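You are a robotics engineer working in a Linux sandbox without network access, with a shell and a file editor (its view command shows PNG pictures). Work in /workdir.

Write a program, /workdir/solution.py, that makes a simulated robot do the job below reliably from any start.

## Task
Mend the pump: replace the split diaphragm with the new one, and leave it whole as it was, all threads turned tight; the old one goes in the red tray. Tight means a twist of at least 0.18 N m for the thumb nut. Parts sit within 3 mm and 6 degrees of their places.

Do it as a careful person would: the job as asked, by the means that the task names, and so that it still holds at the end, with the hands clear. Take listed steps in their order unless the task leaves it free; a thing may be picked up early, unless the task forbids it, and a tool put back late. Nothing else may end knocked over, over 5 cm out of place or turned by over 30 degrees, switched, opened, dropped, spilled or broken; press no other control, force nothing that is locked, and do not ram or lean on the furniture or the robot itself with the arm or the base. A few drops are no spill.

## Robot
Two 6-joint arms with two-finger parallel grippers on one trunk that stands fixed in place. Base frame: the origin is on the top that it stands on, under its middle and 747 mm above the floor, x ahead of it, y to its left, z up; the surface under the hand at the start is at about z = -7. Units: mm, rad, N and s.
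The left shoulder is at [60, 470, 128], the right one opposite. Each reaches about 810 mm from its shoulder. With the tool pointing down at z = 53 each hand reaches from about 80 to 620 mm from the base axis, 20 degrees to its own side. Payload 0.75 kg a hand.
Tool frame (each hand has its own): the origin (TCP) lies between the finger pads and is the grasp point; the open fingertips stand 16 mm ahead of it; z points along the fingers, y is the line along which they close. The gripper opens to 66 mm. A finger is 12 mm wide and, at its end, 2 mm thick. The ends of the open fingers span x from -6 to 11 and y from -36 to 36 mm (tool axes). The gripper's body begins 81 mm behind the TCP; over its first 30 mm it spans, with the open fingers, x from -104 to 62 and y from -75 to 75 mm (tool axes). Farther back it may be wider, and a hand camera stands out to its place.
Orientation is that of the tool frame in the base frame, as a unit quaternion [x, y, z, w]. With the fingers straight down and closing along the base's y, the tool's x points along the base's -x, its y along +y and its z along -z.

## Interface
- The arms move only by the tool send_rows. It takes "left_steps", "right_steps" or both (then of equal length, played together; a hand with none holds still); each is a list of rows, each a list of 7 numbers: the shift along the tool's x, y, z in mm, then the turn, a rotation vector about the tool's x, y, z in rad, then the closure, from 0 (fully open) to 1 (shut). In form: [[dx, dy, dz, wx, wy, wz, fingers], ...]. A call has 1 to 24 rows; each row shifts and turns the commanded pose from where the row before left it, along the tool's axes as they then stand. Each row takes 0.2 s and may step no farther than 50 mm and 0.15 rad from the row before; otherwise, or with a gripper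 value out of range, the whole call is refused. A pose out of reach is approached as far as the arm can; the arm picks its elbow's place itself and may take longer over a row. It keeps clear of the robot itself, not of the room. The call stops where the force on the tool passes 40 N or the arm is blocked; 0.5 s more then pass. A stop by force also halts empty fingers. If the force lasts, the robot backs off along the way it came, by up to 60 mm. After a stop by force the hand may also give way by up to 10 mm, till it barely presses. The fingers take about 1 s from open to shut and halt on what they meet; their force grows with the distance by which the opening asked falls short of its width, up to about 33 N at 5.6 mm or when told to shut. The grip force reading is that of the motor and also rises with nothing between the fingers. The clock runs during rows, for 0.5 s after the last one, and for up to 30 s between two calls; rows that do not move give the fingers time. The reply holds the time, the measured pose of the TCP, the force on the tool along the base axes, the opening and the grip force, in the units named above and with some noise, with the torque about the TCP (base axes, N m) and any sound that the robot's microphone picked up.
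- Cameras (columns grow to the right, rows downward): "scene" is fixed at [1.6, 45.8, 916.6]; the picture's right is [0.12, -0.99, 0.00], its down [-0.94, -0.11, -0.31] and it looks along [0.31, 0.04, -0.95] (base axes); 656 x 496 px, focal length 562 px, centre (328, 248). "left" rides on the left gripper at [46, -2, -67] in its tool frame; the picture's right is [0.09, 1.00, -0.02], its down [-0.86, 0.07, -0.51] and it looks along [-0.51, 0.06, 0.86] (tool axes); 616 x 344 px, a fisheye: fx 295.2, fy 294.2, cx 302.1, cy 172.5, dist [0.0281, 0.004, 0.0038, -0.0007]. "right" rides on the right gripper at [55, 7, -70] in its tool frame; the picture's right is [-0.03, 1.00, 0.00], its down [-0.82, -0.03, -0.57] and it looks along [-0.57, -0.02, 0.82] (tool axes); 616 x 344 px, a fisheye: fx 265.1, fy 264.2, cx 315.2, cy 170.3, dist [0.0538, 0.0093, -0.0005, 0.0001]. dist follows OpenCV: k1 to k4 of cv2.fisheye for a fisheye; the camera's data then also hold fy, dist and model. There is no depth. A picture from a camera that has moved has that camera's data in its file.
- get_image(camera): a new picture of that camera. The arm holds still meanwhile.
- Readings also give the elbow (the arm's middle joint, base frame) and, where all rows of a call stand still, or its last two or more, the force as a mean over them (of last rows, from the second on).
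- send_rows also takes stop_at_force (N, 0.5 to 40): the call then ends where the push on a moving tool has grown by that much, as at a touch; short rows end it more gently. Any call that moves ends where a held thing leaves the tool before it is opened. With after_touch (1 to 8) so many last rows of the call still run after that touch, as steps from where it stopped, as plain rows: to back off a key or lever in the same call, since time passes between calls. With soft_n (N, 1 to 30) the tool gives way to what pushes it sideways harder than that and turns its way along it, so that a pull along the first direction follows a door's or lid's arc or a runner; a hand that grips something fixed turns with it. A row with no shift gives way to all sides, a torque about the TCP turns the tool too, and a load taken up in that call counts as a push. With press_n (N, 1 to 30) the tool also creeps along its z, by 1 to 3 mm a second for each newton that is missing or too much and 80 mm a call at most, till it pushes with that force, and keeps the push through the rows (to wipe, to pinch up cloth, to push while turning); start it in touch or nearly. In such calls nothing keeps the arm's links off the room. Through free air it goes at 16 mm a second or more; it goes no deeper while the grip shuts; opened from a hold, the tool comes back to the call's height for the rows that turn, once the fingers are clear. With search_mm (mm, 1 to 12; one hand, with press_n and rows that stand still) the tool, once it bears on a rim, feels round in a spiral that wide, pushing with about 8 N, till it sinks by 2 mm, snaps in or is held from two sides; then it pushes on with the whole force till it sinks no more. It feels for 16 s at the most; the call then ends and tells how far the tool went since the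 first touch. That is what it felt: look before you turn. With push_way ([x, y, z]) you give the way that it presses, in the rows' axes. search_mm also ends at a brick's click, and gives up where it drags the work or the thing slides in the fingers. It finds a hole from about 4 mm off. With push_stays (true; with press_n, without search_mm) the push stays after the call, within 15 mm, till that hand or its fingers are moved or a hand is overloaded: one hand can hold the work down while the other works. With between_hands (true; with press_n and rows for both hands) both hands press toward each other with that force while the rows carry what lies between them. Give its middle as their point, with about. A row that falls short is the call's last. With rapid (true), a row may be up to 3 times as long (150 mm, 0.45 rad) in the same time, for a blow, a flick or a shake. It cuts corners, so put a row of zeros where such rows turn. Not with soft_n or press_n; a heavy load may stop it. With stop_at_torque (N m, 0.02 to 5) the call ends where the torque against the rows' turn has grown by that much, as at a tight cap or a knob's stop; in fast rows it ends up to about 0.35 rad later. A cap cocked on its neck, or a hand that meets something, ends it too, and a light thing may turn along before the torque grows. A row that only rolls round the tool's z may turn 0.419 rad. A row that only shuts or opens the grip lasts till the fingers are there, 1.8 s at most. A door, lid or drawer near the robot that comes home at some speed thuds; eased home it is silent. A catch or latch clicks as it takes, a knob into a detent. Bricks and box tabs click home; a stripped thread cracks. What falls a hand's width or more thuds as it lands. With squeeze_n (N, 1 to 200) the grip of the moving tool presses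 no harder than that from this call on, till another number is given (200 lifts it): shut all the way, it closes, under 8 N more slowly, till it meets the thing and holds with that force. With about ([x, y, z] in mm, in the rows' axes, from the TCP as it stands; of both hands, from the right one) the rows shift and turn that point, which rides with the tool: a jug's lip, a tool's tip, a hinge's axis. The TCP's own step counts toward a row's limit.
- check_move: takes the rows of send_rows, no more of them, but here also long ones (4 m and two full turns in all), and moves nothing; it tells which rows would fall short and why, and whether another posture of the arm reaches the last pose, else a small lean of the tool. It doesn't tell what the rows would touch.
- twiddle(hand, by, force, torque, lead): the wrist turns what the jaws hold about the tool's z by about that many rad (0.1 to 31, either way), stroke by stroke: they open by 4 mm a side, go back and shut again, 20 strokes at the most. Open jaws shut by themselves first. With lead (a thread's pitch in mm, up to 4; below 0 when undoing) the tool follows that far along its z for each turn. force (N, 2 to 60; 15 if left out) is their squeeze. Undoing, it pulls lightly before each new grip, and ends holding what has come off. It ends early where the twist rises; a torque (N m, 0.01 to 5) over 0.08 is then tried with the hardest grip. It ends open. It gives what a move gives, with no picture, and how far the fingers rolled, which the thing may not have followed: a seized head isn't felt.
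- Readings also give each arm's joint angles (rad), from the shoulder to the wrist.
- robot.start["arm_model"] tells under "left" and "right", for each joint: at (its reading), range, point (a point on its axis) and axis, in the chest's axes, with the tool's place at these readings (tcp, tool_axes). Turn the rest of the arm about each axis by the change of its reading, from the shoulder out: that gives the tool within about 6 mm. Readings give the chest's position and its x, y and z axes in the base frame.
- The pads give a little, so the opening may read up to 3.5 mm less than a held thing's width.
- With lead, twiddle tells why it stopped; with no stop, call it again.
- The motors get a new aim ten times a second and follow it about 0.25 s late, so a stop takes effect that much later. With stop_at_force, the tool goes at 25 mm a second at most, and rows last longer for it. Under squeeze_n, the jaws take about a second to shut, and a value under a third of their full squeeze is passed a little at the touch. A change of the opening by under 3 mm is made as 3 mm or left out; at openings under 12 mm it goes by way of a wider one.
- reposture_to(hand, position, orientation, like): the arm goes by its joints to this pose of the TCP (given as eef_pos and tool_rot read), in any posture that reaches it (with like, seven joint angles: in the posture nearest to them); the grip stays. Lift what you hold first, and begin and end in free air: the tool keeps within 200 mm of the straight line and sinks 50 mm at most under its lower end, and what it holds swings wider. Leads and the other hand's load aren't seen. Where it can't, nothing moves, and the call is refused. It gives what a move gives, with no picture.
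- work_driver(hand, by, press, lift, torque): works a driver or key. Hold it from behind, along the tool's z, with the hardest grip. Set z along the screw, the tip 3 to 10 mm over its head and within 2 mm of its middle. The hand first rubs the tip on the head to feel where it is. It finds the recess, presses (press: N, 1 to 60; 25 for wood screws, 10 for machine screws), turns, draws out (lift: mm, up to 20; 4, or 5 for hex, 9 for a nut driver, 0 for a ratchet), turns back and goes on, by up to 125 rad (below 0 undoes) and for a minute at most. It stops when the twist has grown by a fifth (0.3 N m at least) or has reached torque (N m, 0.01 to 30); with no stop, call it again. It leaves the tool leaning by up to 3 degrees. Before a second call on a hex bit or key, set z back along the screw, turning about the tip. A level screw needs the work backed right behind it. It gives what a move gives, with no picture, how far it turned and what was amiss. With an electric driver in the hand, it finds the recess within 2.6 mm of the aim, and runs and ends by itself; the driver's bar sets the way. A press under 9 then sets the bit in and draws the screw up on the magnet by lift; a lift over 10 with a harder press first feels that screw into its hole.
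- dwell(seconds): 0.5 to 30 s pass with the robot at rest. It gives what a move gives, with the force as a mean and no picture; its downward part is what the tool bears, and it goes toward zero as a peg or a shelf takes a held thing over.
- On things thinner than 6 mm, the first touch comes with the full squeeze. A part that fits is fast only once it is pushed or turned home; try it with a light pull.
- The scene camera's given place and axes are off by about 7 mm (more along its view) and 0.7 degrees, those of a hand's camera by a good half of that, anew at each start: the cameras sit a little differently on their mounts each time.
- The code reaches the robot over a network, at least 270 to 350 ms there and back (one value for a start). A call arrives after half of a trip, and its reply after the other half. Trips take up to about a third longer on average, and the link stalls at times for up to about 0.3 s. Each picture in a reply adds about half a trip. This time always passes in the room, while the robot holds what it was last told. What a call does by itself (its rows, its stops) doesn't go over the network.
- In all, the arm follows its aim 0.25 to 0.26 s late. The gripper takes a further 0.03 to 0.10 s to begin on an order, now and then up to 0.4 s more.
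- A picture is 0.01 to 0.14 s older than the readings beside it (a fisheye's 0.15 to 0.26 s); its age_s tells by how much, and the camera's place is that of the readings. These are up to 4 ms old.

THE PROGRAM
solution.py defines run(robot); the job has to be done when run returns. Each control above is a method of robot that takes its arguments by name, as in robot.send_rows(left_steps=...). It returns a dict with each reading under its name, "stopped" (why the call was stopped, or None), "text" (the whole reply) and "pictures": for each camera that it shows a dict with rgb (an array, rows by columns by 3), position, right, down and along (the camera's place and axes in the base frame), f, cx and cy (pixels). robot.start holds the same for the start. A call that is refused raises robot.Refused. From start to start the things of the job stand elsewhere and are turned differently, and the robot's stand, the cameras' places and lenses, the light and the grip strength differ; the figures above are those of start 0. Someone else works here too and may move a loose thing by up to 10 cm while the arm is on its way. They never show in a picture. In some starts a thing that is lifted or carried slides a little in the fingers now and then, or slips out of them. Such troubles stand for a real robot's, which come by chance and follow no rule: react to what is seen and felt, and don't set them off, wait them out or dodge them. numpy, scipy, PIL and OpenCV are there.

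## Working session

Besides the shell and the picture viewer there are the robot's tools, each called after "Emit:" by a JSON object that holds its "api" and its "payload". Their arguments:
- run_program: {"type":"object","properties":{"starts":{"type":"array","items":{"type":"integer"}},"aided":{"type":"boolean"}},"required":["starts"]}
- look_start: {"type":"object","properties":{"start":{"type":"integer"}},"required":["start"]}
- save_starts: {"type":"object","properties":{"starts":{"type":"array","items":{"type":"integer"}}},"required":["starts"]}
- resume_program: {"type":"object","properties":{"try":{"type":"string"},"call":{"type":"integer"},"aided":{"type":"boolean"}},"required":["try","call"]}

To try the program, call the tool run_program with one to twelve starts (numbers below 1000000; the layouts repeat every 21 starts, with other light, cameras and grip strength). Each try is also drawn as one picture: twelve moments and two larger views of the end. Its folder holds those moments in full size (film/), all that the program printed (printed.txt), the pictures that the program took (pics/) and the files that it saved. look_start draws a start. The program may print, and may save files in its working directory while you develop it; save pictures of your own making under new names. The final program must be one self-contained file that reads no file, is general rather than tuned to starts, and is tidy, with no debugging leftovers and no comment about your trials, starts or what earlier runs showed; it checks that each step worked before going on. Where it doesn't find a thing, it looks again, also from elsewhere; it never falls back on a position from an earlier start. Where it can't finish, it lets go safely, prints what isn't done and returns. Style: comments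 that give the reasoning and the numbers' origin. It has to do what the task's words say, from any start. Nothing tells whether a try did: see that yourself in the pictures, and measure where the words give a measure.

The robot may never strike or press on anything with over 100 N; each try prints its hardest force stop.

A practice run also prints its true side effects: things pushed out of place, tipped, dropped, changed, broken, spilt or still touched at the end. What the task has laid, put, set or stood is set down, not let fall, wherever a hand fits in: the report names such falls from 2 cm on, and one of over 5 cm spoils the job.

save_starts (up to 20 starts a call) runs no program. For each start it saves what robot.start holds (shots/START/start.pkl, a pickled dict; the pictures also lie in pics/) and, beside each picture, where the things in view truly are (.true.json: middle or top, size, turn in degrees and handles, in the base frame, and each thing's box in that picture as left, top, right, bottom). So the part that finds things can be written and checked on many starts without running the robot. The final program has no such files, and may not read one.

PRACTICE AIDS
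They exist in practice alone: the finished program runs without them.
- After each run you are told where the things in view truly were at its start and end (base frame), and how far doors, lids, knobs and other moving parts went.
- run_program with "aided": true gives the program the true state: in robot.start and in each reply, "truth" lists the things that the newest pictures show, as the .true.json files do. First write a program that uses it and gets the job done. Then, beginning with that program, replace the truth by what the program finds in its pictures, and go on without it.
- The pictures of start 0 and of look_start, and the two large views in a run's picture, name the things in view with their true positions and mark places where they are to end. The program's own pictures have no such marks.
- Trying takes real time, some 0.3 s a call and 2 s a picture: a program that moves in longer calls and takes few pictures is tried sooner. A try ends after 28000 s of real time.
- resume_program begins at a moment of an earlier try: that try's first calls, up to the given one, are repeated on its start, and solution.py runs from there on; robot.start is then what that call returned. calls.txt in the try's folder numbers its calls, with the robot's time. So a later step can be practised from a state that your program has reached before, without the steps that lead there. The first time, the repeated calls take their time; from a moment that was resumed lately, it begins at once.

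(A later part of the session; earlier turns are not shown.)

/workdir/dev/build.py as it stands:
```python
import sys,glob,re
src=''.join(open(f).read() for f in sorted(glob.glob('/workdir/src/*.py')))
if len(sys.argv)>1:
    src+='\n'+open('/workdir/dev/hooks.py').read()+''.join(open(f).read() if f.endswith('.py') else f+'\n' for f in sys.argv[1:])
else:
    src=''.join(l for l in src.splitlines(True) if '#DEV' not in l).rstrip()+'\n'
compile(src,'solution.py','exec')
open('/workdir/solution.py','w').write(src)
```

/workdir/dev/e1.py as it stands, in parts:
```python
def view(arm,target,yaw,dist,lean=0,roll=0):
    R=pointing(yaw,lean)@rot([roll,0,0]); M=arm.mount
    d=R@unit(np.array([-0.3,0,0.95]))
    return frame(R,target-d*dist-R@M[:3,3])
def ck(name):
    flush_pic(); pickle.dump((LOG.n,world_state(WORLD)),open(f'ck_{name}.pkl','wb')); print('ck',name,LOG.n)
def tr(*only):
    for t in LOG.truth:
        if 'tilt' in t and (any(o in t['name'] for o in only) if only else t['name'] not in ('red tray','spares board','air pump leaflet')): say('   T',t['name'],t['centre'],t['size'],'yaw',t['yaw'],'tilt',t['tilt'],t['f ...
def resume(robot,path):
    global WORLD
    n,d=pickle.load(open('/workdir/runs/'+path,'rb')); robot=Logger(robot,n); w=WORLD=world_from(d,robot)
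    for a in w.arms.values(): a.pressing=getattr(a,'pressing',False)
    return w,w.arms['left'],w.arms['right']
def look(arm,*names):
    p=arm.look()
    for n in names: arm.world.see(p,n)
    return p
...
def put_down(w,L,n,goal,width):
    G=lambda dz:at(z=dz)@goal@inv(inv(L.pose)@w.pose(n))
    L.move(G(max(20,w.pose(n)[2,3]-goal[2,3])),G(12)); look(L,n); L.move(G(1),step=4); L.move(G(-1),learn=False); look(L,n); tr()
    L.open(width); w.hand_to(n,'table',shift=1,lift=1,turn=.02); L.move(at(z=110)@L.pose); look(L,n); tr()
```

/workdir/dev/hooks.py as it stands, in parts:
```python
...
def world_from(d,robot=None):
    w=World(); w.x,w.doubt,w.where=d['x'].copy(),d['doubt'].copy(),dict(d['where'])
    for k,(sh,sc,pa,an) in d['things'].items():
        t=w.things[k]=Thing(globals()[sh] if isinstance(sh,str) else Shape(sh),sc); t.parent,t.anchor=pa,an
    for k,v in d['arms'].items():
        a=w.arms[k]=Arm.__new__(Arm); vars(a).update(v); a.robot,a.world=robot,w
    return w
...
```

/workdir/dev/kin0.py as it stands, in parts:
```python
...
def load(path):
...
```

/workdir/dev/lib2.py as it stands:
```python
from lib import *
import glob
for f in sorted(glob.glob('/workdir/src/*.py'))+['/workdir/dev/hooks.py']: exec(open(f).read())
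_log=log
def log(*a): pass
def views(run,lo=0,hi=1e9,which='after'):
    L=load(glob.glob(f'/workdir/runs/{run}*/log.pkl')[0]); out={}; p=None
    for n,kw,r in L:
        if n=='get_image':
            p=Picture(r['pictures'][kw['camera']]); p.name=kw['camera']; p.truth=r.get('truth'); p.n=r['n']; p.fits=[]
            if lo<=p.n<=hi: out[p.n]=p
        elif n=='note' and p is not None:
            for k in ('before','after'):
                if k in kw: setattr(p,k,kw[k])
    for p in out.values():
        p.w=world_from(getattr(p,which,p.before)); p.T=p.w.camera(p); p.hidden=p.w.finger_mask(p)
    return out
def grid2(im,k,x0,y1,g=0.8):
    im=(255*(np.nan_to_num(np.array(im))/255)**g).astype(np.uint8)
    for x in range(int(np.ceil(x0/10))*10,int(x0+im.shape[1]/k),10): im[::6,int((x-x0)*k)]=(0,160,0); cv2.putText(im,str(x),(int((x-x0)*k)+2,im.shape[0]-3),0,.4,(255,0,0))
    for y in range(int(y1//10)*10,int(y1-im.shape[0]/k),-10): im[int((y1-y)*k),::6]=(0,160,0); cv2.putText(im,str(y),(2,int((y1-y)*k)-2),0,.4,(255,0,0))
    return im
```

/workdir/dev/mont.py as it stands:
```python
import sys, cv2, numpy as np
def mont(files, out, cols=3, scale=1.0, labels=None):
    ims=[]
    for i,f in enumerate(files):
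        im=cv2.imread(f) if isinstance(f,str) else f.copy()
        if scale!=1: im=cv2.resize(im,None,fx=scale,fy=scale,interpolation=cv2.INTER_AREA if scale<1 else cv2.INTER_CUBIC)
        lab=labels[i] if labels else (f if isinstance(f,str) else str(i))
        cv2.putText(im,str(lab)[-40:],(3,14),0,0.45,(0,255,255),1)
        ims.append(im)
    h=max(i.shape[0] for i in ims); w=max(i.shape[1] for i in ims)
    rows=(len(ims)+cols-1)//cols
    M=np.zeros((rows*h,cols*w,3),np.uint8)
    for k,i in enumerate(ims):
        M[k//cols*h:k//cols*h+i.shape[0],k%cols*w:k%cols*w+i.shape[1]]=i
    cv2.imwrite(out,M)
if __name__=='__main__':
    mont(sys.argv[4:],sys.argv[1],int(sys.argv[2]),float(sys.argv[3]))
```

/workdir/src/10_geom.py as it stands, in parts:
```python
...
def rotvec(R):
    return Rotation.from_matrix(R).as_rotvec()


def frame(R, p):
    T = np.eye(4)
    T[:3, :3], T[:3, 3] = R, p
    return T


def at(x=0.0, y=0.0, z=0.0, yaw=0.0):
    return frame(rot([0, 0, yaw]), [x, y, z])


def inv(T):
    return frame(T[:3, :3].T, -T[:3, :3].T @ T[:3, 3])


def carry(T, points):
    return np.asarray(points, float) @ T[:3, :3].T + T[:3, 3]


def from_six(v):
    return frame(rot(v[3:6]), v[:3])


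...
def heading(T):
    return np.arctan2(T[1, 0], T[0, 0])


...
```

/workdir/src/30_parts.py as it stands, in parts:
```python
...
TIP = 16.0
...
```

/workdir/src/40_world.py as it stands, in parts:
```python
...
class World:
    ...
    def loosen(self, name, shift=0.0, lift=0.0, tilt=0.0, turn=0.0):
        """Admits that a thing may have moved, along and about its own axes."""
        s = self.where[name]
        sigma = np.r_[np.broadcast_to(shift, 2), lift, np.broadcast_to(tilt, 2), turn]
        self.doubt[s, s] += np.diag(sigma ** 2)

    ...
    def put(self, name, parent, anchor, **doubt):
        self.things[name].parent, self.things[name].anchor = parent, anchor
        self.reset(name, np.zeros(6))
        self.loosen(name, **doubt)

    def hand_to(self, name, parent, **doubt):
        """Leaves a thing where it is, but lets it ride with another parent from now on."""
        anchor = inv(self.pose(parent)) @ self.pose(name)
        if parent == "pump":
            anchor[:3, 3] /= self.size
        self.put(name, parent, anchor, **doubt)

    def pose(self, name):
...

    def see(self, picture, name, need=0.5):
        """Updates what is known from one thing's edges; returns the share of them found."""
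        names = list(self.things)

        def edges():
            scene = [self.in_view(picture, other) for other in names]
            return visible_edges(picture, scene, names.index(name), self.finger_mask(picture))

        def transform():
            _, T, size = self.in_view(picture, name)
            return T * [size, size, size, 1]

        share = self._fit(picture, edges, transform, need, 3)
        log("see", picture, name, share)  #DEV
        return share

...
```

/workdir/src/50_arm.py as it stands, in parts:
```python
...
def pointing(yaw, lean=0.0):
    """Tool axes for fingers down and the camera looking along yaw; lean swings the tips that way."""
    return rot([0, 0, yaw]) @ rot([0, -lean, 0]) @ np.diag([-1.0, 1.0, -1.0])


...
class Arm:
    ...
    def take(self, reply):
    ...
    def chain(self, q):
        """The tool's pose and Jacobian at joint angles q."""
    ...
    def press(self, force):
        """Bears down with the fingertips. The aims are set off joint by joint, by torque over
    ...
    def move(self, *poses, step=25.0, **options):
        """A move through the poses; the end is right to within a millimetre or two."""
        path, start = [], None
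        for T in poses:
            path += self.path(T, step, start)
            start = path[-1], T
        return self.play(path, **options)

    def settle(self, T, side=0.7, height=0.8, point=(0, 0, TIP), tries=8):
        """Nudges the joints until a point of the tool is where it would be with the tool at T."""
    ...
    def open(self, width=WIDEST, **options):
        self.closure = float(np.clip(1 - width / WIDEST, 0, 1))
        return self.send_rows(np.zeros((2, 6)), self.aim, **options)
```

View /workdir/view/a.png

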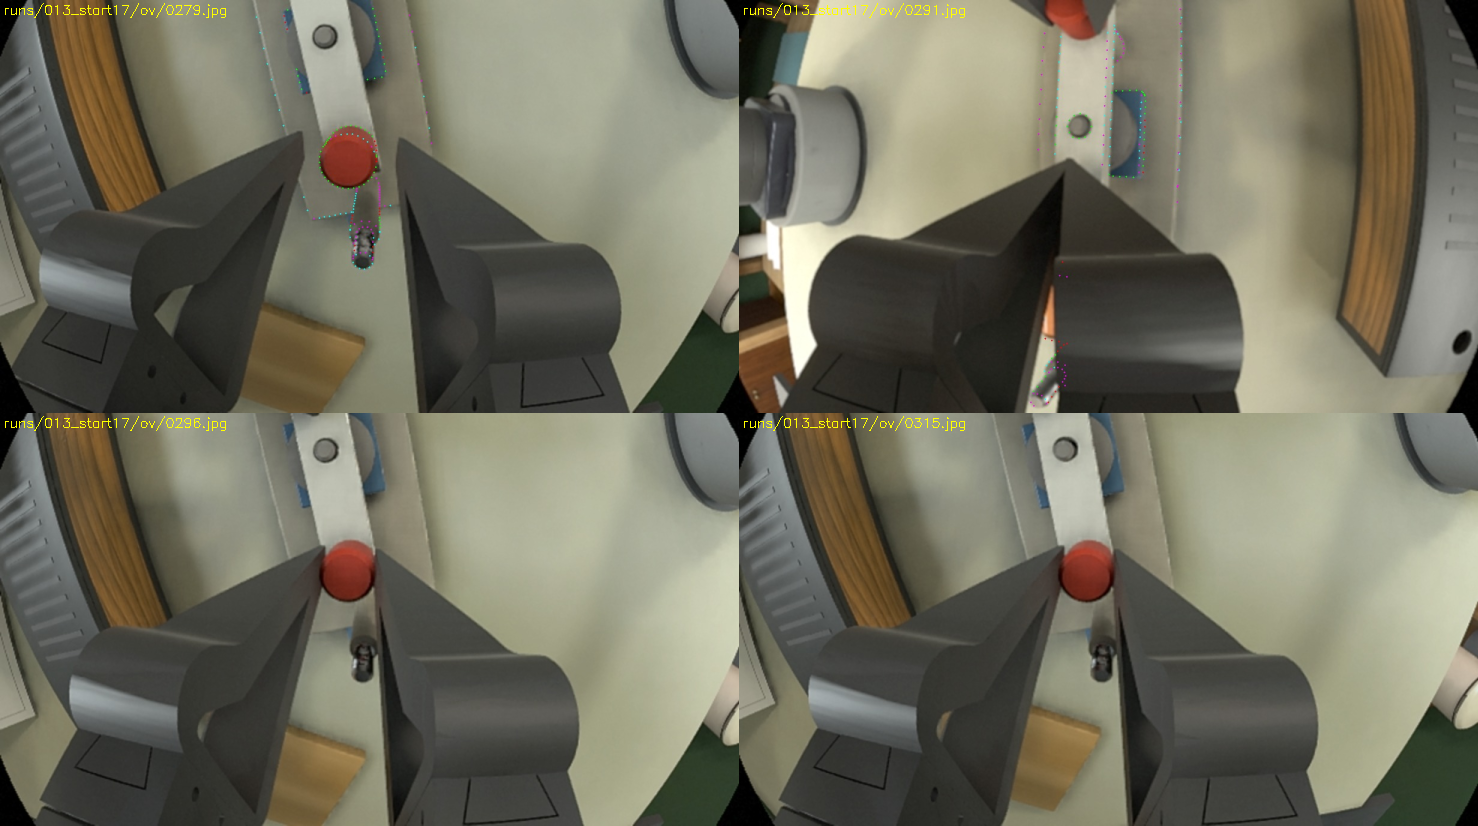

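View /workdir/runs/013_start17/film.png

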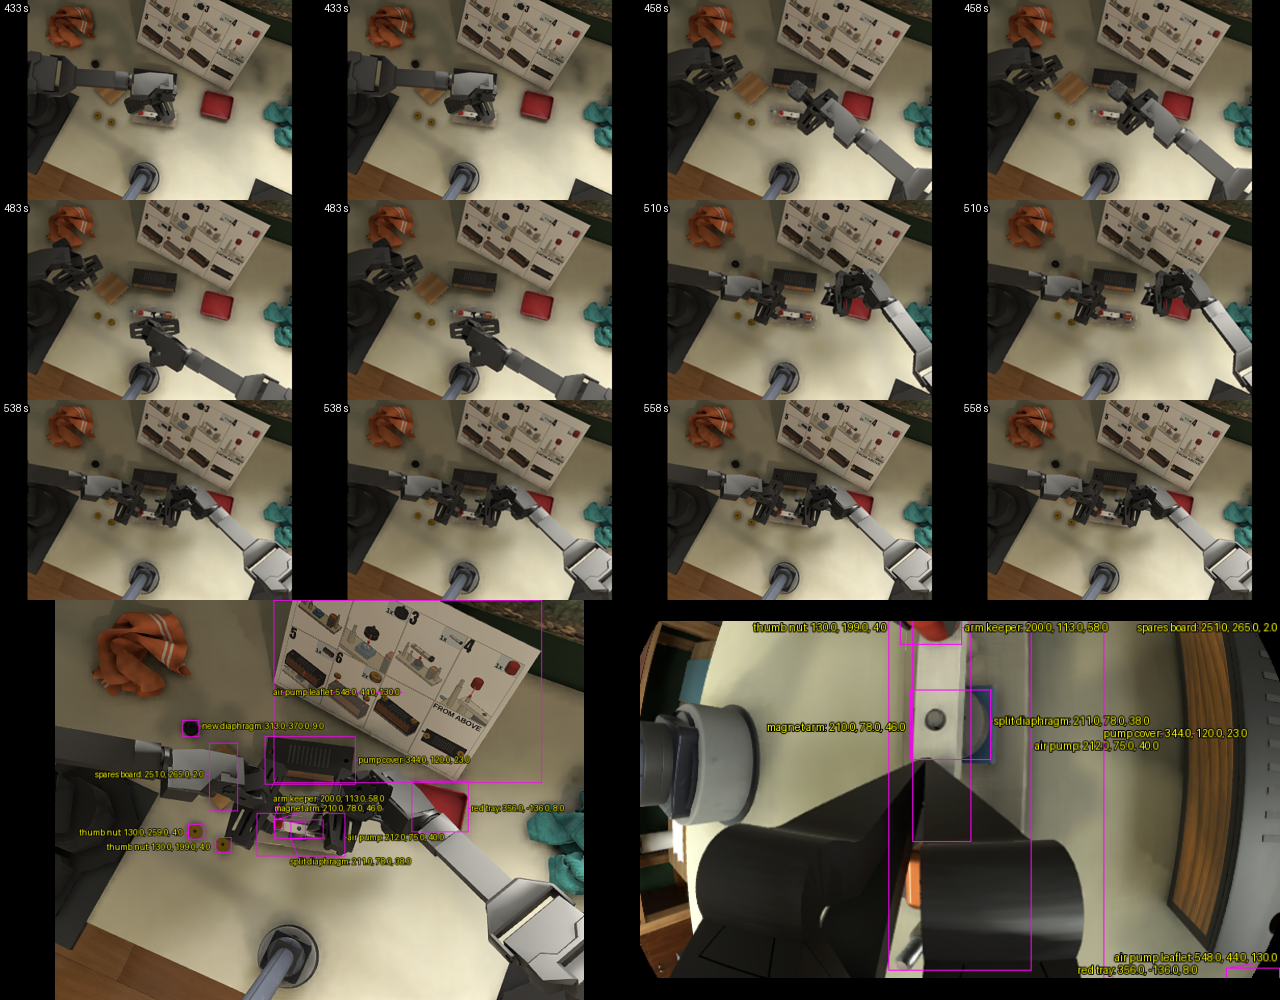

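```bash
cd /workdir && cat dev/lib.py | head -40; cat > dev/an10.py <<'E'
from lib2 import *
import pickle
w=world_from(pickle.load(open('/workdir/runs/013_start17/ck_keeper.pkl','rb'))[1])
for run in ('013','010'):
  Lg=load(glob.glob(f'/workdir/runs/{run}*/log.pkl')[0])
  for side in ('right','left'):
    a=w.arms[side]; C=None; rows=[]
    for n,kw,r in Lg:
        if n=='note': continue
        if side+'_eef_pos' not in r: continue
        prev=a.read.copy(); a.take(r)
        if n!='send_rows': continue
        if side+'_steps' not in kw: C=prev; continue
        if C is None: continue
        for row in kw[side+'_steps']: C=C@from_six(np.array(row[:6]))
        if 'measured one' in r['text']: C=a.read.copy(); continue
        q=a.q.copy(); off=inv(a.chain(a.q)[0])@a.read
        for _ in range(5):
            T,J=a.chain(q); T=T@off; q=q+np.linalg.solve(J,np.r_[C[:3,3]-T[:3,3],rotvec(C[:3,:3]@T[:3,:3].T)])
        J=a.chain(a.q)[1]; tau=-(J[:3].T@a.force/1000+J[3:].T@r[side+'_wrist_torque'])
        rows.append(np.r_[r['n'],1000*(q-a.q),tau])
    if len(rows)<5: continue
    rows=np.array(rows); print(run,side)
    with np.printoptions(precision=2): print(rows[-22:])
    for j in range(6):
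        r_=rows[-16:]; k=np.polyfit(r_[:,1+j]/1000,r_[:,7+j],1); print(j,k.round(2),np.std(np.polyval(k,r_[:,1+j]/1000)-r_[:,7+j]).round(3))
E
cd dev && python3 an10.py
```

```text
import sys; sys.path.insert(0,'/workdir/dev')
for f in ('00_head','10_geom','20_shape'): exec(open(f'/workdir/src/{f}.py').read())
from kin0 import load, Kin, IDX, pose
from mont import mont
from plot import panel, save
np.set_printoptions(precision=2,suppress=True,linewidth=200)
def pics(run):
    L=load(f'/workdir/runs/{run}/log.pkl'); out=[]; last=L[0][2]
    for n,kw,r in L:
        if 'left_eef_pos' in r: last=r
        if n=='get_image':
            p=Picture(r['pictures'][kw['camera']]); p.cam=kw['camera']; p.r=last; p.truth=r.get('truth'); out.append(p)
    return L[0][2],out
def ortho(p,T,xr,yr,z,k=5):
    xs=np.arange(*xr,1/k); ys=np.arange(*yr,1/k)
    G=np.stack(list(np.meshgrid(xs,ys[::-1]))+[np.full((len(ys),len(xs)),z)],-1)
    return sample(p.rgb,p.project(carry(T,G)))[...,::-1].clip(0,255).astype(np.uint8).copy()
FING=np.array([(-18.1,4.83,-32),(-0.58,0,15.9),(9.32,0,15.9),(9.32,1.8,15.9),(16.85,18.4,-22)])
def toolT(p): return frame(pose(p.r,p.cam)[1],pose(p.r,p.cam)[0])
def fpts(w):
    P=[];T=[];N=[]
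    for sg in (-1,1):
        c=FING.copy(); c[:,1]=sg*(c[:,1]+w/2)
        for k,n in ((0,20),(1,8),(3,20)):
            t=(np.arange(n)[:,None]+1)/(n+1)
            P.append(c[k]+t*(c[k+1]-c[k]));T.append(np.tile(unit(c[k+1]-c[k])*sg,(n,1)));N.append(np.full(n,k+5+5*sg))
    return np.vstack(P),np.vstack(T),np.concatenate(N)
def fitmount(p):
    C=inv(toolT(p))@p.read; sig=np.r_[[4]*3,[0.005]*3]; P,T,N=fpts(p.r[p.cam+'_grip_width'])
    for it in range(3):
        f=lambda e,dt=0:p.project(carry(inv(C@from_six(e)),P+dt*T)); z=np.zeros(6); uv=f(z)
        ed=dict(uv=uv,normal=unit((f(z,.1)-uv)[:,::-1]*[1,-1]),contrast=np.tile([1.,0,0],(len(uv),1)),known=np.ones(len(uv),bool),number=N)
        u=align(p,ed,np.stack([(f(0.01*d)-uv)*100 for d in np.diag(sig)],-1))[0]; C=C@from_six(u*sig); sig=sig*[.3,.3,.3,.7,.7,.7]
    return C
def fmask(p,C):
    m=np.zeros(p.size[::-1],np.uint8); w=p.r[p.cam+'_grip_width']
    for sg in (-1,1):
        c=np.vstack([[(-22,4,-66)],FING,[(25,22,-30),(25,90,-30),(-22,90,-66)]]); c[:,1]=sg*(c[:,1]+w/2)
        c=np.vstack([np.linspace(c[i-1],c[i],8) for i in range(len(c))])
        cv2.fillPoly(m,[np.round(p.project(carry(inv(C),c))).astype(np.int32)],1)
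013 right
[[257.    -8.04   2.29 -12.26  19.86  -1.22 -12.36  -0.06  -1.34  -3.61  -0.05  -2.     0.  ]
 [259.    -9.01  -3.42  -8.89  21.03  -5.23 -13.84   0.76  -1.07  -3.08   0.17  -1.88   0.01]
 [261.   -11.42  -4.11  -4.55  21.98  -1.23  -4.73  -0.17  -0.58  -1.3    0.05  -0.61  -0.  ]
 [263.    -6.49   2.22 -11.67  16.71   1.73 -13.58   0.4   -1.06  -3.47   0.13  -2.27  -0.02]
 [264.    -7.86  -6.51  -8.09  19.08  -3.28 -12.73  -0.05  -1.57  -3.27   0.    -1.86  -0.  ]
 [266.    -9.29 -24.6  -11.05  22.2    3.5  -12.53  -0.38  -1.01   0.86  -0.02   1.1   -0.01]
 [268.   -10.23 -25.16 -10.1   20.97   0.21 -14.25  -0.74  -0.79   0.43  -0.1    0.69   0.05]
 [269.   -16.77 -31.95 -14.39  26.92   3.85  -5.32   0.06  -2.6   -1.45   0.13   0.07   0.07]
 [270.   -14.04 -29.3   -5.49  20.74   6.5   -4.91   0.95   0.07   3.55  -0.06   2.65   0.04]
 [271.   -10.58 -16.41  -2.7   20.44   5.69  -3.97   0.74   0.11   2.67  -0.28   1.9    0.03]
 [281.     2.16  21.1  -11.28   1.63   7.89  -3.28  -0.73  -1.17  -2.7    0.33  -1.46  -0.01]
 [284.     2.01  16.79  -7.65   2.19   3.05  -0.89  -0.4   -0.91  -1.91   0.24  -1.11  -0.02]
 [285.     1.46  18.54  -7.47   5.76   2.73  -4.83  -0.51  -0.66  -2.14   0.29  -1.21   0.01]
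 [286.     1.14  22.24 -10.98   2.55   7.    -4.59  -0.14   0.24  -0.75   0.2   -0.65   0.04]
 [287.     1.37  20.6   -5.23   6.62   1.39  -7.2   -0.93  -0.13  -1.88   0.1   -1.47  -0.01]
 [288.     1.39  -2.46   2.51   5.03   2.16  -0.65   1.42  -0.17   2.49  -0.14   1.92  -0.02]
 [289.     1.36  18.76  -0.83   5.65   2.76  -4.79  -0.18   0.02  -1.04   0.07  -0.71  -0.03]
 [290.     1.64  -2.64  -0.58   4.3   -1.35  -2.04   0.02  -1.88  -0.84   0.19   0.27  -0.02]
 [293.     1.69  21.24   3.2    2.84  -7.03  -9.94  -0.85   1.34  -0.9   -0.05  -1.35   0.06]
 [294.     1.36  52.06  17.62 -17.49   6.49  -1.3    0.1    7.74   4.86  -1.28   0.63   0.04]
 [295.     3.16  72.68  31.03 -34.26   8.58  -1.29   2.15  15.91  13.43  -2.99   3.46  -0.01]
 [316.    -1.38 -10.28   1.43   3.05   1.03  -2.11  -0.35   1.51   1.51  -0.63   0.28  -0.02]]
0 [-15.3   0. ] 0.836
1 [117.9   0.1] 2.928
2 [298.8   1.4] 1.988
3 [42.5 -0.5] 0.529
4 [154.3  -0.2] 1.381
5 [-5.3 -0. ] 0.027
013 left
[[272.     8.29   8.08 -10.52   7.29  -6.82  -1.73  -0.21  -0.67  -2.61   0.14  -1.45   0.05]
 [274.     1.61   9.18  -0.13  10.4   -6.02  -7.03  -0.19   0.58   0.36  -0.11   0.05  -0.03]
 [275.     4.3    7.36  -0.81  11.77  -1.73 -14.03   0.05   0.56   0.82   0.03   0.36   0.03]
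 [276.     3.44   7.28  -0.61   9.35   2.8  -11.03   0.15   1.06   1.72   0.07   0.68   0.08]
 [278.     0.72  10.44  -2.27  13.27  -1.9  -13.32  -0.45   0.97   1.12  -0.21   0.32   0.01]
 [280.     2.21  10.71  -2.9    9.12  -1.71  -4.69  -0.3    0.63  -0.1   -0.04  -0.34   0.04]
 [298.     0.84 -18.69  -9.78  -1.12   6.36   6.32   0.01  -2.78  -2.43   0.12  -0.29  -0.01]
 [300.     0.54 -22.78 -10.66  -0.42   6.97   5.84   0.1   -3.56  -3.03   0.22  -0.36  -0.01]
 [302.     0.15 -26.83  -7.52   1.25   3.51   2.78   0.09  -3.14  -2.18   0.22  -0.05   0.02]
 [304.     0.52 -28.31 -10.86  -0.34   6.3    4.6   -0.24  -3.67  -2.17   0.02   0.07  -0.02]
 [306.     0.23 -32.37 -10.57   0.51   5.72   3.92  -0.13  -4.91  -2.81   0.15   0.19  -0.02]
 [308.    -0.81 -36.34 -10.77   1.39   5.41   3.94  -0.28  -4.98  -2.83   0.14   0.22   0.04]
 [310.     1.   -38.02 -12.65  -0.28   7.02   5.65   0.14  -5.16  -3.15   0.25   0.05  -0.03]
 [312.     1.13 -39.52 -14.29  -1.17   8.14   5.14   0.34  -5.38  -2.45   0.3    0.62  -0.03]
 [314.     0.02 -39.69 -13.09   1.29   4.82   2.25  -0.37  -5.89  -3.06   0.05   0.37  -0.03]]
0 [ 5.9 -0.1] 0.22
1 [123.   -0.5] 0.439
2 [328.9   1.1] 0.564
3 [-19.8   0.2] 0.085
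4 [44.4 -0.1] 0.453
5 [-2.6  0. ] 0.029
```

```bash
cd /workdir && cat > dev/e2.py <<'E'
def run(robot):
    w,L,R=resume(robot,'013_start17/ck_keeper.pkl'); s=w.size
    R.press(10); R.press(19); look(L); tr('keeper','air pump','arm')
    z0=L.pose[2,3]
    for f in range(3,25,2):
        L.press(-f); look(R); tr('keeper','air pump')
        if L.pose[2,3]>z0+7: break
    L.move(at(z=25)@L.pose,step=5); look(R); tr(); look(L)
    R.press(0); ck('pulled')
E
sed -i "s/if 'tilt' in t and (any/if 'tilt' in t and 'leaflet' not in t['name'] and (any/" dev/e1.py
python3 dev/build.py dev/e1.py dev/e2.py
```

```text
(no output)
```

Emit:
{"api": "resume_program", "payload": {"try": "013_start17", "call": 293, "aided": true}}

```text
start 17: the program ran to its end; ended at 560 s after 23 calls; force stops 0; side effects: ap arm is still touched; ap keeper is still touched; picture: runs/014_start17/film.png
truly, at the start (base frame, mm): air pump middle [215.0, 65.0, 35.0], turned -72.0 degrees; pump cover middle [217.0, 59.0, 36.0], turned -72.0 degrees; new diaphragm middle [313.0, 370.0, 9.0], turned -102.0 degrees; thumb nut middle [195.0, 127.0, 68.0], turned -72.0 degrees; thumb nut middle [239.0, -8.0, 69.0], turned -131.0 degrees; scrap top [356.0, -136.0, 1.0], turned -80.0 degrees; red tray middle [356.0, -136.0, 8.0], turned -80.0 degrees; spares board middle [251.0, 265.0, 2.0], turned -19.0 degrees; air pump leaflet middle [548.0, 44.0, 130.0], turned -96.0 degrees; teal t-shirt middle [432.0, -432.0, 33.0], its own corners (two of the hem, then the upper outer ends) [[459.0, -491.0, -1.0], [410.0, -443.0, -1.0], [439.0, -326.0, -1.0], [470.0, -407.0, -1.0]], the middle of its top edge [453.0, -416.0, 74.0], 17% lying open
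truly, at the end (base frame, mm): air pump middle [216.0, 66.0, 35.0], turned -74.0 degrees; magnet arm middle [214.0, 71.0, 42.0], turned -76.0 degrees; pump cover middle [344.0, 120.0, 23.0], turned -73.0 degrees; new diaphragm middle [313.0, 370.0, 9.0], turned -102.0 degrees; arm keeper middle [204.0, 107.0, 79.0], turned -72.0 degrees; thumb nut middle [130.0, 199.0, 4.0], turned -178.0 degrees; thumb nut middle [130.0, 259.0, 4.0], turned -66.0 degrees; split diaphragm middle [215.0, 69.0, 32.0], turned -74.0 degrees; spares board middle [251.0, 265.0, 2.0], turned -19.0 degrees; red tray middle [356.0, -136.0, 8.0], turned -80.0 degrees; air pump leaflet middle [548.0, 44.0, 130.0], turned -96.0 degrees
ck pulled 316
```

```bash
cd /workdir && cat runs/014*/out.txt | cut -c1-230; ls runs/014*/ov
```

```text
294 532.8s r send_rows {'right_steps': 5} [224.3  47.8  54.4] F [-0.8  0.5 13.6] M [0.27, -0.16, -0.11] w 0.0 26.0  
295 534.7s r send_rows {'right_steps': 5} [223.7  47.6  54. ] F [ 4.7 10.7 23.5] M [0.14, 0.08, -0.04] w 0.0 25.6  
296    T air pump [215.0, 68.0, 35.0] [179.0, 60.0, 74.0] yaw -73.0 tilt 0 [-2.0, 72.0]
296    T magnet arm [213.0, 73.0, 40.0] [90.0, 17.0, 15.0] yaw -74.0 tilt 1 [32.0, 48.0]
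296    T arm keeper [203.0, 107.0, 49.0] [17.0, 17.0, 15.0] yaw -74.0 tilt 0 [41.0, 57.0]
297 537.1s l send_rows {'left_steps': 5, 'right_steps': 5} [204. 113.  59.] F [-3.1  3.4 -0.3] M [-0.06, -0.07, 0.0] w 15.6 33.3  ['heard: pop']
297         other [223.6  47.   53.4] F [ 3.1  9.  23.3]
298    T air pump [215.0, 68.0, 35.0] [179.0, 60.0, 74.0] yaw -73.0 tilt 0 [-2.0, 72.0]
298    T arm keeper [203.0, 107.0, 51.0] [17.0, 17.0, 15.0] yaw -74.0 tilt 0 [43.0, 59.0]
299 539.4s l send_rows {'left_steps': 5, 'right_steps': 5} [203.8 112.9  59.4] F [-3.5  5.1 -2.8] M [-0.07, -0.06, 0.0] w 15.6 32.6  
299         other [223.4  46.9  53.3] F [ 3.3  9.1 23.1]
300    T air pump [215.0, 68.0, 35.0] [179.0, 60.0, 74.0] yaw -73.0 tilt 0 [-2.0, 72.0]
300    T arm keeper [203.0, 107.0, 51.0] [17.0, 17.0, 15.0] yaw -73.0 tilt 0 [44.0, 59.0]
301 541.9s l send_rows {'left_steps': 5, 'right_steps': 5} [203.9 112.7  60.2] F [-4.7  7.9 -6. ] M [-0.1, -0.06, 0.0] w 15.6 33.1  
301         other [223.3  46.7  53.1] F [ 3.6  8.4 22.6]
302    T air pump [215.0, 68.0, 35.0] [179.0, 60.0, 74.0] yaw -73.0 tilt 0 [-2.0, 72.0]
302    T arm keeper [203.0, 107.0, 52.0] [17.0, 17.0, 15.0] yaw -73.0 tilt 0 [44.0, 60.0]
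303 544.4s l send_rows {'left_steps': 5, 'right_steps': 5} [203.8 112.6  60.8] F [-4.   7.8 -6.8] M [0.14, 0.08, -0.03] w 15.6 33.4  
303         other [223.2  46.6  53. ] F [ 4.2  8.8 21.3]
304    T air pump [215.0, 68.0, 35.0] [179.0, 60.0, 74.0] yaw -73.0 tilt 0 [-2.0, 72.0]
304    T arm keeper [203.0, 107.0, 53.0] [17.0, 17.0, 15.0] yaw -73.0 tilt 0 [45.0, 60.0]
305 546.8s l send_rows {'left_steps': 5, 'right_steps': 5} [203.8 112.6  61.5] F [-4.6  8.4 -7.7] M [0.34, 0.21, -0.05] w 15.6 32.5  
305         other [223.4  46.5  52.9] F [ 3.5  8.6 21.4]
306    T air pump [215.0, 68.0, 35.0] [179.0, 60.0, 74.0] yaw -73.0 tilt 0 [-2.0, 72.0]
306    T arm keeper [203.0, 106.0, 53.0] [17.0, 17.0, 15.0] yaw -73.0 tilt 0 [46.0, 61.0]
307 549.3s l send_rows {'left_steps': 5, 'right_steps': 5} [204.  112.2  62.6] F [-5.2 11.5 -9.1] M [0.26, 0.12, -0.08] w 15.6 32.8  
307         other [223.5  46.2  52.7] F [ 2.8  6.8 21.2]
308    T air pump [215.0, 68.0, 35.0] [179.0, 60.0, 74.0] yaw -73.0 tilt 0 [-2.0, 72.0]
308    T arm keeper [204.0, 106.0, 54.0] [17.0, 17.0, 15.0] yaw -73.0 tilt 0 [47.0, 62.0]
309 551.7s l send_rows {'left_steps': 5, 'right_steps': 5} [204.5 111.7  63.6] F [ -4.4  10.8 -10.6] M [0.41, 0.22, -0.07] w 15.6 33.6  
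309         other [223.7  45.6  52.4] F [ 2.6  4.8 21.9]
310    T air pump [215.0, 67.0, 35.0] [179.0, 60.0, 74.0] yaw -74.0 tilt 0 [-2.0, 72.0]
310    T arm keeper [204.0, 106.0, 55.0] [17.0, 17.0, 15.0] yaw -73.0 tilt 0 [48.0, 63.0]
311 554.0s l send_rows {'left_steps': 5, 'right_steps': 5} [205.  111.1  65.1] F [ -5.5  12.6 -12.1] M [0.47, 0.27, -0.04] w 15.6 32.9  
311         other [224.   45.1  52.2] F [ 4.8  6.8 22.1]
312    T air pump [216.0, 67.0, 35.0] [179.0, 60.0, 74.0] yaw -74.0 tilt 0 [-2.0, 72.0]
312    T arm keeper [205.0, 105.0, 57.0] [17.0, 17.0, 15.0] yaw -73.0 tilt 1 [49.0, 64.0]
313 557.0s l send_rows {'left_steps': 8, 'right_steps': 8} [204.4 113.3  86.8] F [-1.3  2.7 -5.6] M [-0.17, -0.04, 0.03] w 15.6 32.7  
313         other [223.9  45.4  52.1] F [ 3.7  6.5 22.9]
313       miss [-0.6  2.3 -3.3] dq [-2.2  4.2  5.1  2.7  2.6  3.8] lead [  2.2 -18.8  -8.6  -4.   -0.6  -2.6] bias [ 1.3  7.5 -3.  -1.6 -1.5 -2.3] [-0.  -0.5 -0.5 -0.5  0.5  0.5]
314    T air pump [216.0, 66.0, 35.0] [179.0, 60.0, 74.0] yaw -74.0 tilt 0 [-2.0, 72.0]
314    T magnet arm [214.0, 70.0, 41.0] [90.0, 17.0, 15.0] yaw -76.0 tilt 9 [27.0, 56.0]
314    T pump cover [344.0, 120.0, 23.0] [166.0, 60.0, 51.0] yaw -73.0 tilt 0 [-2.0, 48.0]
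314    T new diaphragm [313.0, 370.0, 9.0] [30.0, 30.0, 23.0] yaw -102.0 tilt 0 [-2.0, 21.0]
314    T arm keeper [204.0, 107.0, 79.0] [17.0, 17.0, 15.0] yaw -72.0 tilt 1 [71.0, 86.0]
314    T thumb nut [130.0, 199.0, 4.0] [26.0, 26.0, 14.0] yaw -178.0 tilt 0 [-2.0, 11.0]
314    T thumb nut [130.0, 259.0, 4.0] [26.0, 26.0, 14.0] yaw -66.0 tilt 0 [-2.0, 11.0]
314    T split diaphragm [215.0, 69.0, 32.0] [30.0, 30.0, 23.0] yaw -74.0 tilt 0 [21.0, 44.0]
316 559.9s r send_rows {'right_steps': 5} [224.1  45.1  52.7] F [ 1.  -3.   3.4] M [-0.06, 0.04, 0.03] w 0.0 25.5  
0296.jpg
0298.jpg
0300.jpg
0302.jpg
0304.jpg
0306.jpg
0308.jpg
0310.jpg
0312.jpg
0314.jpg
0315.jpg
```

```bash
cd /workdir && python3 dev/mont.py view/a.png 2 0.7 runs/014_start17/ov/0298.jpg runs/014_start17/ov/0312.jpg runs/014_start17/ov/0314.jpg runs/014_start17/ov/0315.jpg
```

```text
(no output)
```

View /workdir/view/a.png

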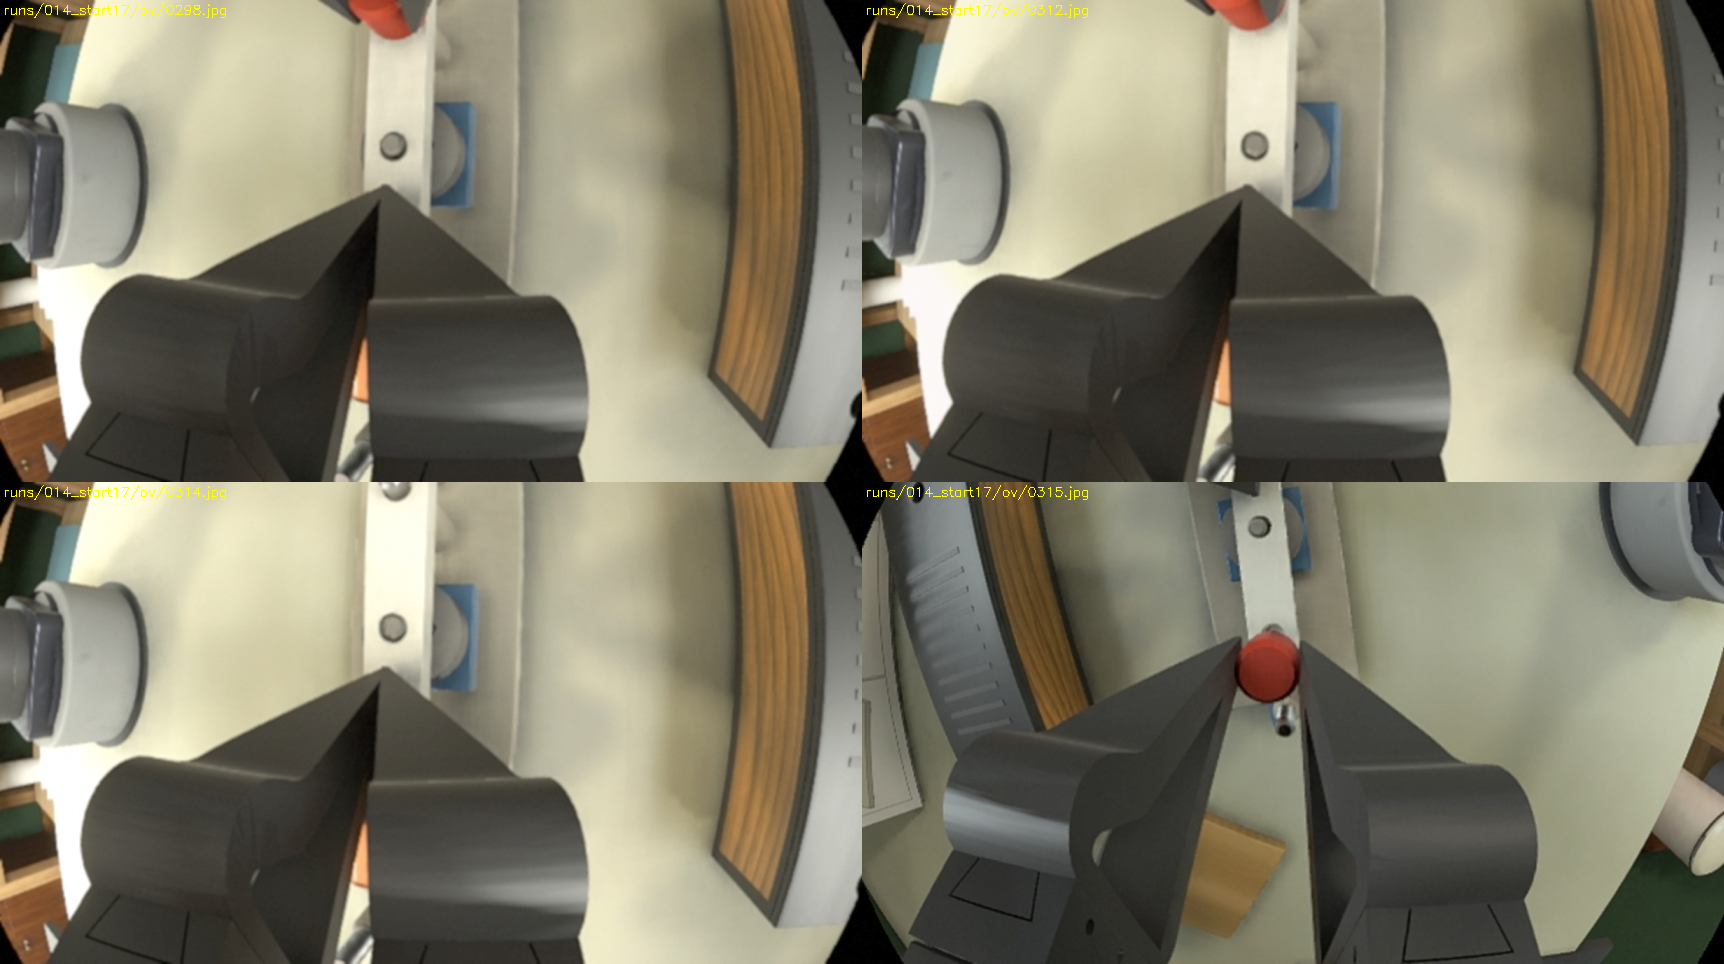

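```bash
cd /workdir && sed -i 's/def see(self, picture, name, need=0.5)/def see(self, picture, name, need=0.35)/' src/40_world.py && cat > dev/e2.py <<'E'
def run(robot):
    w,L,R=resume(robot,'014_start17/ck_pulled.pkl'); s=w.size; L.pressing=False
    w.put('keeper','left',inv(L.pose)@at(204,107,69.5),shift=1,lift=2,tilt=.02); look(L,'keeper')
    R.move(at(z=25)@R.pose@at(z=-30),at(40,-160,90)@R.pose); w.loosen('pump',shift=2,turn=.03); w.loosen('lever',shift=.5,lift=2,tilt=.1,turn=.02)
    look(L,'pump','lever'); tr()
    L.move(at(z=50)@L.pose)
    put_down(w,L,'keeper',at(60,170,w.table,heading(w.pose('keeper'))),34)
    yaw=heading(w.pose('pump')); mid=carry(w.pose('pump'),[-20,0,35])
    L.open()
    for dy,dist,lean,roll in ((1.5,130,.45,0),(-1.5,130,.45,0),(0,130,.0,0)):
        L.move(at(z=40)@view(L,mid,yaw+dy,dist,0,roll),view(L,mid,yaw+dy,dist,lean,roll)); look(L,'pump','lever'); L.move(at(z=50)@L.pose)
    L.open(34)
    n='lever'; G=lambda dz:frame(pointing(yaw),carry(w.pose(n),[0,0,1.5+dz]))@at(-2,0,-TIP)
    L.move(G(60)); look(L,'pump',n); L.move(G(18)); L.settle(G(18)); look(L,'pump',n); L.move(G(0),step=5); L.settle(G(0)); look(L,'pump',n); L.open(0); ck('lever')
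    w.hand_to(n,'left',shift=1,lift=1,tilt=.03,turn=.03); look(L,n); tr()
    for dz in (3,6,10,16): L.move(G(dz),step=3); look(L,n); tr('magnet','air pump')
    ck('up')
E
python3 dev/build.py dev/e1.py dev/e2.py
```

```text
(no output)
```

Emit:
{"api": "resume_program", "payload": {"try": "014_start17", "call": 316, "aided": true}}

```text
start 17: the program crashed; ended at 567 s after 4 calls; force stops 0; side effects: ap keeper is still touched; picture: runs/015_start17/film.png
truly, at the start (base frame, mm): air pump middle [215.0, 65.0, 35.0], turned -72.0 degrees; pump cover middle [217.0, 59.0, 36.0], turned -72.0 degrees; new diaphragm middle [313.0, 370.0, 9.0], turned -102.0 degrees; thumb nut middle [195.0, 127.0, 68.0], turned -72.0 degrees; thumb nut middle [239.0, -8.0, 69.0], turned -131.0 degrees; scrap top [356.0, -136.0, 1.0], turned -80.0 degrees; red tray middle [356.0, -136.0, 8.0], turned -80.0 degrees; spares board middle [251.0, 265.0, 2.0], turned -19.0 degrees; air pump leaflet middle [548.0, 44.0, 130.0], turned -96.0 degrees; teal t-shirt middle [432.0, -432.0, 33.0], its own corners (two of the hem, then the upper outer ends) [[459.0, -491.0, -1.0], [410.0, -443.0, -1.0], [439.0, -326.0, -1.0], [470.0, -407.0, -1.0]], the middle of its top edge [453.0, -416.0, 74.0], 17% lying open
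truly, at the end (base frame, mm): air pump middle [216.0, 66.0, 35.0], turned -74.0 degrees; magnet arm middle [214.0, 71.0, 40.0], turned -76.0 degrees; pump cover middle [344.0, 120.0, 23.0], turned -73.0 degrees; new diaphragm middle [313.0, 370.0, 9.0], turned -102.0 degrees; arm keeper middle [206.0, 107.0, 136.0], turned -72.0 degrees; thumb nut middle [130.0, 199.0, 4.0], turned -178.0 degrees; thumb nut middle [130.0, 259.0, 4.0], turned -66.0 degrees; split diaphragm middle [215.0, 69.0, 32.0], turned -74.0 degrees; scrap top [356.0, -136.0, 1.0], turned -80.0 degrees; red tray middle [356.0, -136.0, 8.0], turned -80.0 degrees; spares board middle [251.0, 265.0, 2.0], turned -19.0 degrees; air pump leaflet middle [548.0, 44.0, 130.0], turned -96.0 degrees; teal t-shirt middle [432.0, -432.0, 33.0], its own corners (two of the hem, then the upper outer ends) [[459.0, -491.0, -1.0], [410.0, -443.0, -1.0], [439.0, -326.0, -1.0], [470.0, -407.0, -1.0]], the middle of its top edge [453.0, -416.0, 74.0], 17% lying open
Traceback (most recent call last):
  File "solution.py", line 926, in run
    put_down(w,L,'keeper',at(60,170,w.table,heading(w.pose('keeper'))),34)
    ~~~~~~~~^^^^^^^^^^^^^^^^^^^^^^^^^^^^^^^^^^^^^^^^^^^^^^^^^^^^^^^^^^^^^^
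  File "solution.py", line 918, in put_down
    L.move(G(max(20,w.pose(n)[2,3]-goal[2,3])),G(12)); look(L,n); L.move(G(1),step=4); L.move(G(-1),learn=False); look(L,n); tr()
    ~~~~~~^^^^^^^^^^^^^^^^^^^^^^^^^^^^^^^^^^^^^^^^^^^
  File "solution.py", line 780, in move
    path += self.path(T, step, start)
            ~~~~~~~~~^^^^^^^^^^^^^^^^
  File "solution.py", line 765, in path
    raise Failed("a pose is out of reach")
<run_path>.Failed: a pose is out of reach
```

```bash
cd /workdir && grep -v "miss\|# gap" runs/015*/out.txt | cut -c1-200; ls runs/015*/ov
```

```text
317    see keeper 0.89 |u| 1.3 at [204.9 107.4  68.9] yaw 0.1 tilt 1.0 in left [ 0.1  0.2 19.2] s 1.039 | err [ 0.9  0.3 -3.1] tilt 1 yaw -72.0
318 563.9s r send_rows {'right_steps': 12} [ 262.8 -114.2  141.9] F [4.9 6.3 0.4] M [0.01, -0.04, -0.04] w 0.0 26.1  
319    see pump 0.90 |u| 1.1 at [218.1  60.4  -4.4] yaw -73.7 tilt 0.0 in table [218.1  60.4   0. ] s 1.039 | err [ 0.4  0.4 -2.5] tilt 0 yaw -74.0
319    see lever 0.89 |u| 1.7 at [215.1  69.6  30.8] yaw -75.4 tilt 0.3 in pump [-9.6 -0.2 35.2] s 1.039 | err [ 0.8 -0.  -2.1] tilt 0 yaw -76.0
319    T air pump [216.0, 66.0, 35.0] [179.0, 60.0, 74.0] yaw -74.0 tilt 0 [-2.0, 72.0]
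319    T magnet arm [214.0, 71.0, 40.0] [90.0, 17.0, 15.0] yaw -76.0 tilt 0 [33.0, 48.0]
319    T pump cover [344.0, 120.0, 23.0] [166.0, 60.0, 51.0] yaw -73.0 tilt 0 [-2.0, 48.0]
319    T new diaphragm [313.0, 370.0, 9.0] [30.0, 30.0, 23.0] yaw -102.0 tilt 0 [-2.0, 21.0]
319    T arm keeper [204.0, 107.0, 79.0] [17.0, 17.0, 15.0] yaw -72.0 tilt 1 [71.0, 86.0]
319    T thumb nut [130.0, 199.0, 4.0] [26.0, 26.0, 14.0] yaw -178.0 tilt 0 [-2.0, 11.0]
319    T thumb nut [130.0, 259.0, 4.0] [26.0, 26.0, 14.0] yaw -66.0 tilt 0 [-2.0, 11.0]
319    T split diaphragm [215.0, 69.0, 32.0] [30.0, 30.0, 23.0] yaw -74.0 tilt 0 [21.0, 44.0]
320 566.3s l send_rows {'left_steps': 5} [205.7 113.2 144.2] F [-0.3  1.3 -4.7] M [-0.03, 0.0, 0.04] w 15.6 32.9  
0317.jpg
0319.jpg
```

```bash
cd /workdir && sed -i "s/at(60,170,w.table,heading(w.pose('keeper')))/at(80,130,w.table,heading(w.pose('keeper'))-.7)/" dev/e2.py && python3 dev/build.py dev/e1.py dev/e2.py
```

```text
(no output)
```

Emit:
{"api": "resume_program", "payload": {"try": "014_start17", "call": 316, "aided": true}}

```text
start 17: the program ran to its end; ended at 641 s after 50 calls; force stops 0; side effects: ap arm is still touched; picture: runs/016_start17/film.png
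truly, at the start (base frame, mm): air pump middle [215.0, 65.0, 35.0], turned -72.0 degrees; pump cover middle [217.0, 59.0, 36.0], turned -72.0 degrees; new diaphragm middle [313.0, 370.0, 9.0], turned -102.0 degrees; thumb nut middle [195.0, 127.0, 68.0], turned -72.0 degrees; thumb nut middle [239.0, -8.0, 69.0], turned -131.0 degrees; scrap top [356.0, -136.0, 1.0], turned -80.0 degrees; red tray middle [356.0, -136.0, 8.0], turned -80.0 degrees; spares board middle [251.0, 265.0, 2.0], turned -19.0 degrees; air pump leaflet middle [548.0, 44.0, 130.0], turned -96.0 degrees; teal t-shirt middle [432.0, -432.0, 33.0], its own corners (two of the hem, then the upper outer ends) [[459.0, -491.0, -1.0], [410.0, -443.0, -1.0], [439.0, -326.0, -1.0], [470.0, -407.0, -1.0]], the middle of its top edge [453.0, -416.0, 74.0], 17% lying open
truly, at the end (base frame, mm): air pump middle [216.0, 67.0, 35.0], turned -74.0 degrees; magnet arm middle [215.0, 71.0, 72.0], turned -75.0 degrees; pump cover middle [344.0, 120.0, 23.0], turned -73.0 degrees; new diaphragm middle [313.0, 370.0, 9.0], turned -102.0 degrees; arm keeper middle [80.0, 130.0, 5.0], turned -112.0 degrees; thumb nut middle [130.0, 199.0, 4.0], turned -178.0 degrees; thumb nut middle [130.0, 259.0, 4.0], turned -66.0 degrees; split diaphragm middle [215.0, 70.0, 32.0], turned -74.0 degrees; scrap top [356.0, -136.0, 1.0], turned -80.0 degrees; red tray middle [356.0, -136.0, 8.0], turned -80.0 degrees; spares board middle [251.0, 265.0, 2.0], turned -19.0 degrees; air pump leaflet middle [548.0, 44.0, 130.0], turned -96.0 degrees; teal t-shirt middle [432.0, -432.0, 33.0], its own corners (two of the hem, then the upper outer ends) [[459.0, -491.0, -1.0], [410.0, -443.0, -1.0], [439.0, -326.0, -1.0],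 [470.0, -407.0, -1.0]], the middle of its top edge [453.0, -416.0, 74.0], 17% lying open
ck lever 357
ck up 366
```

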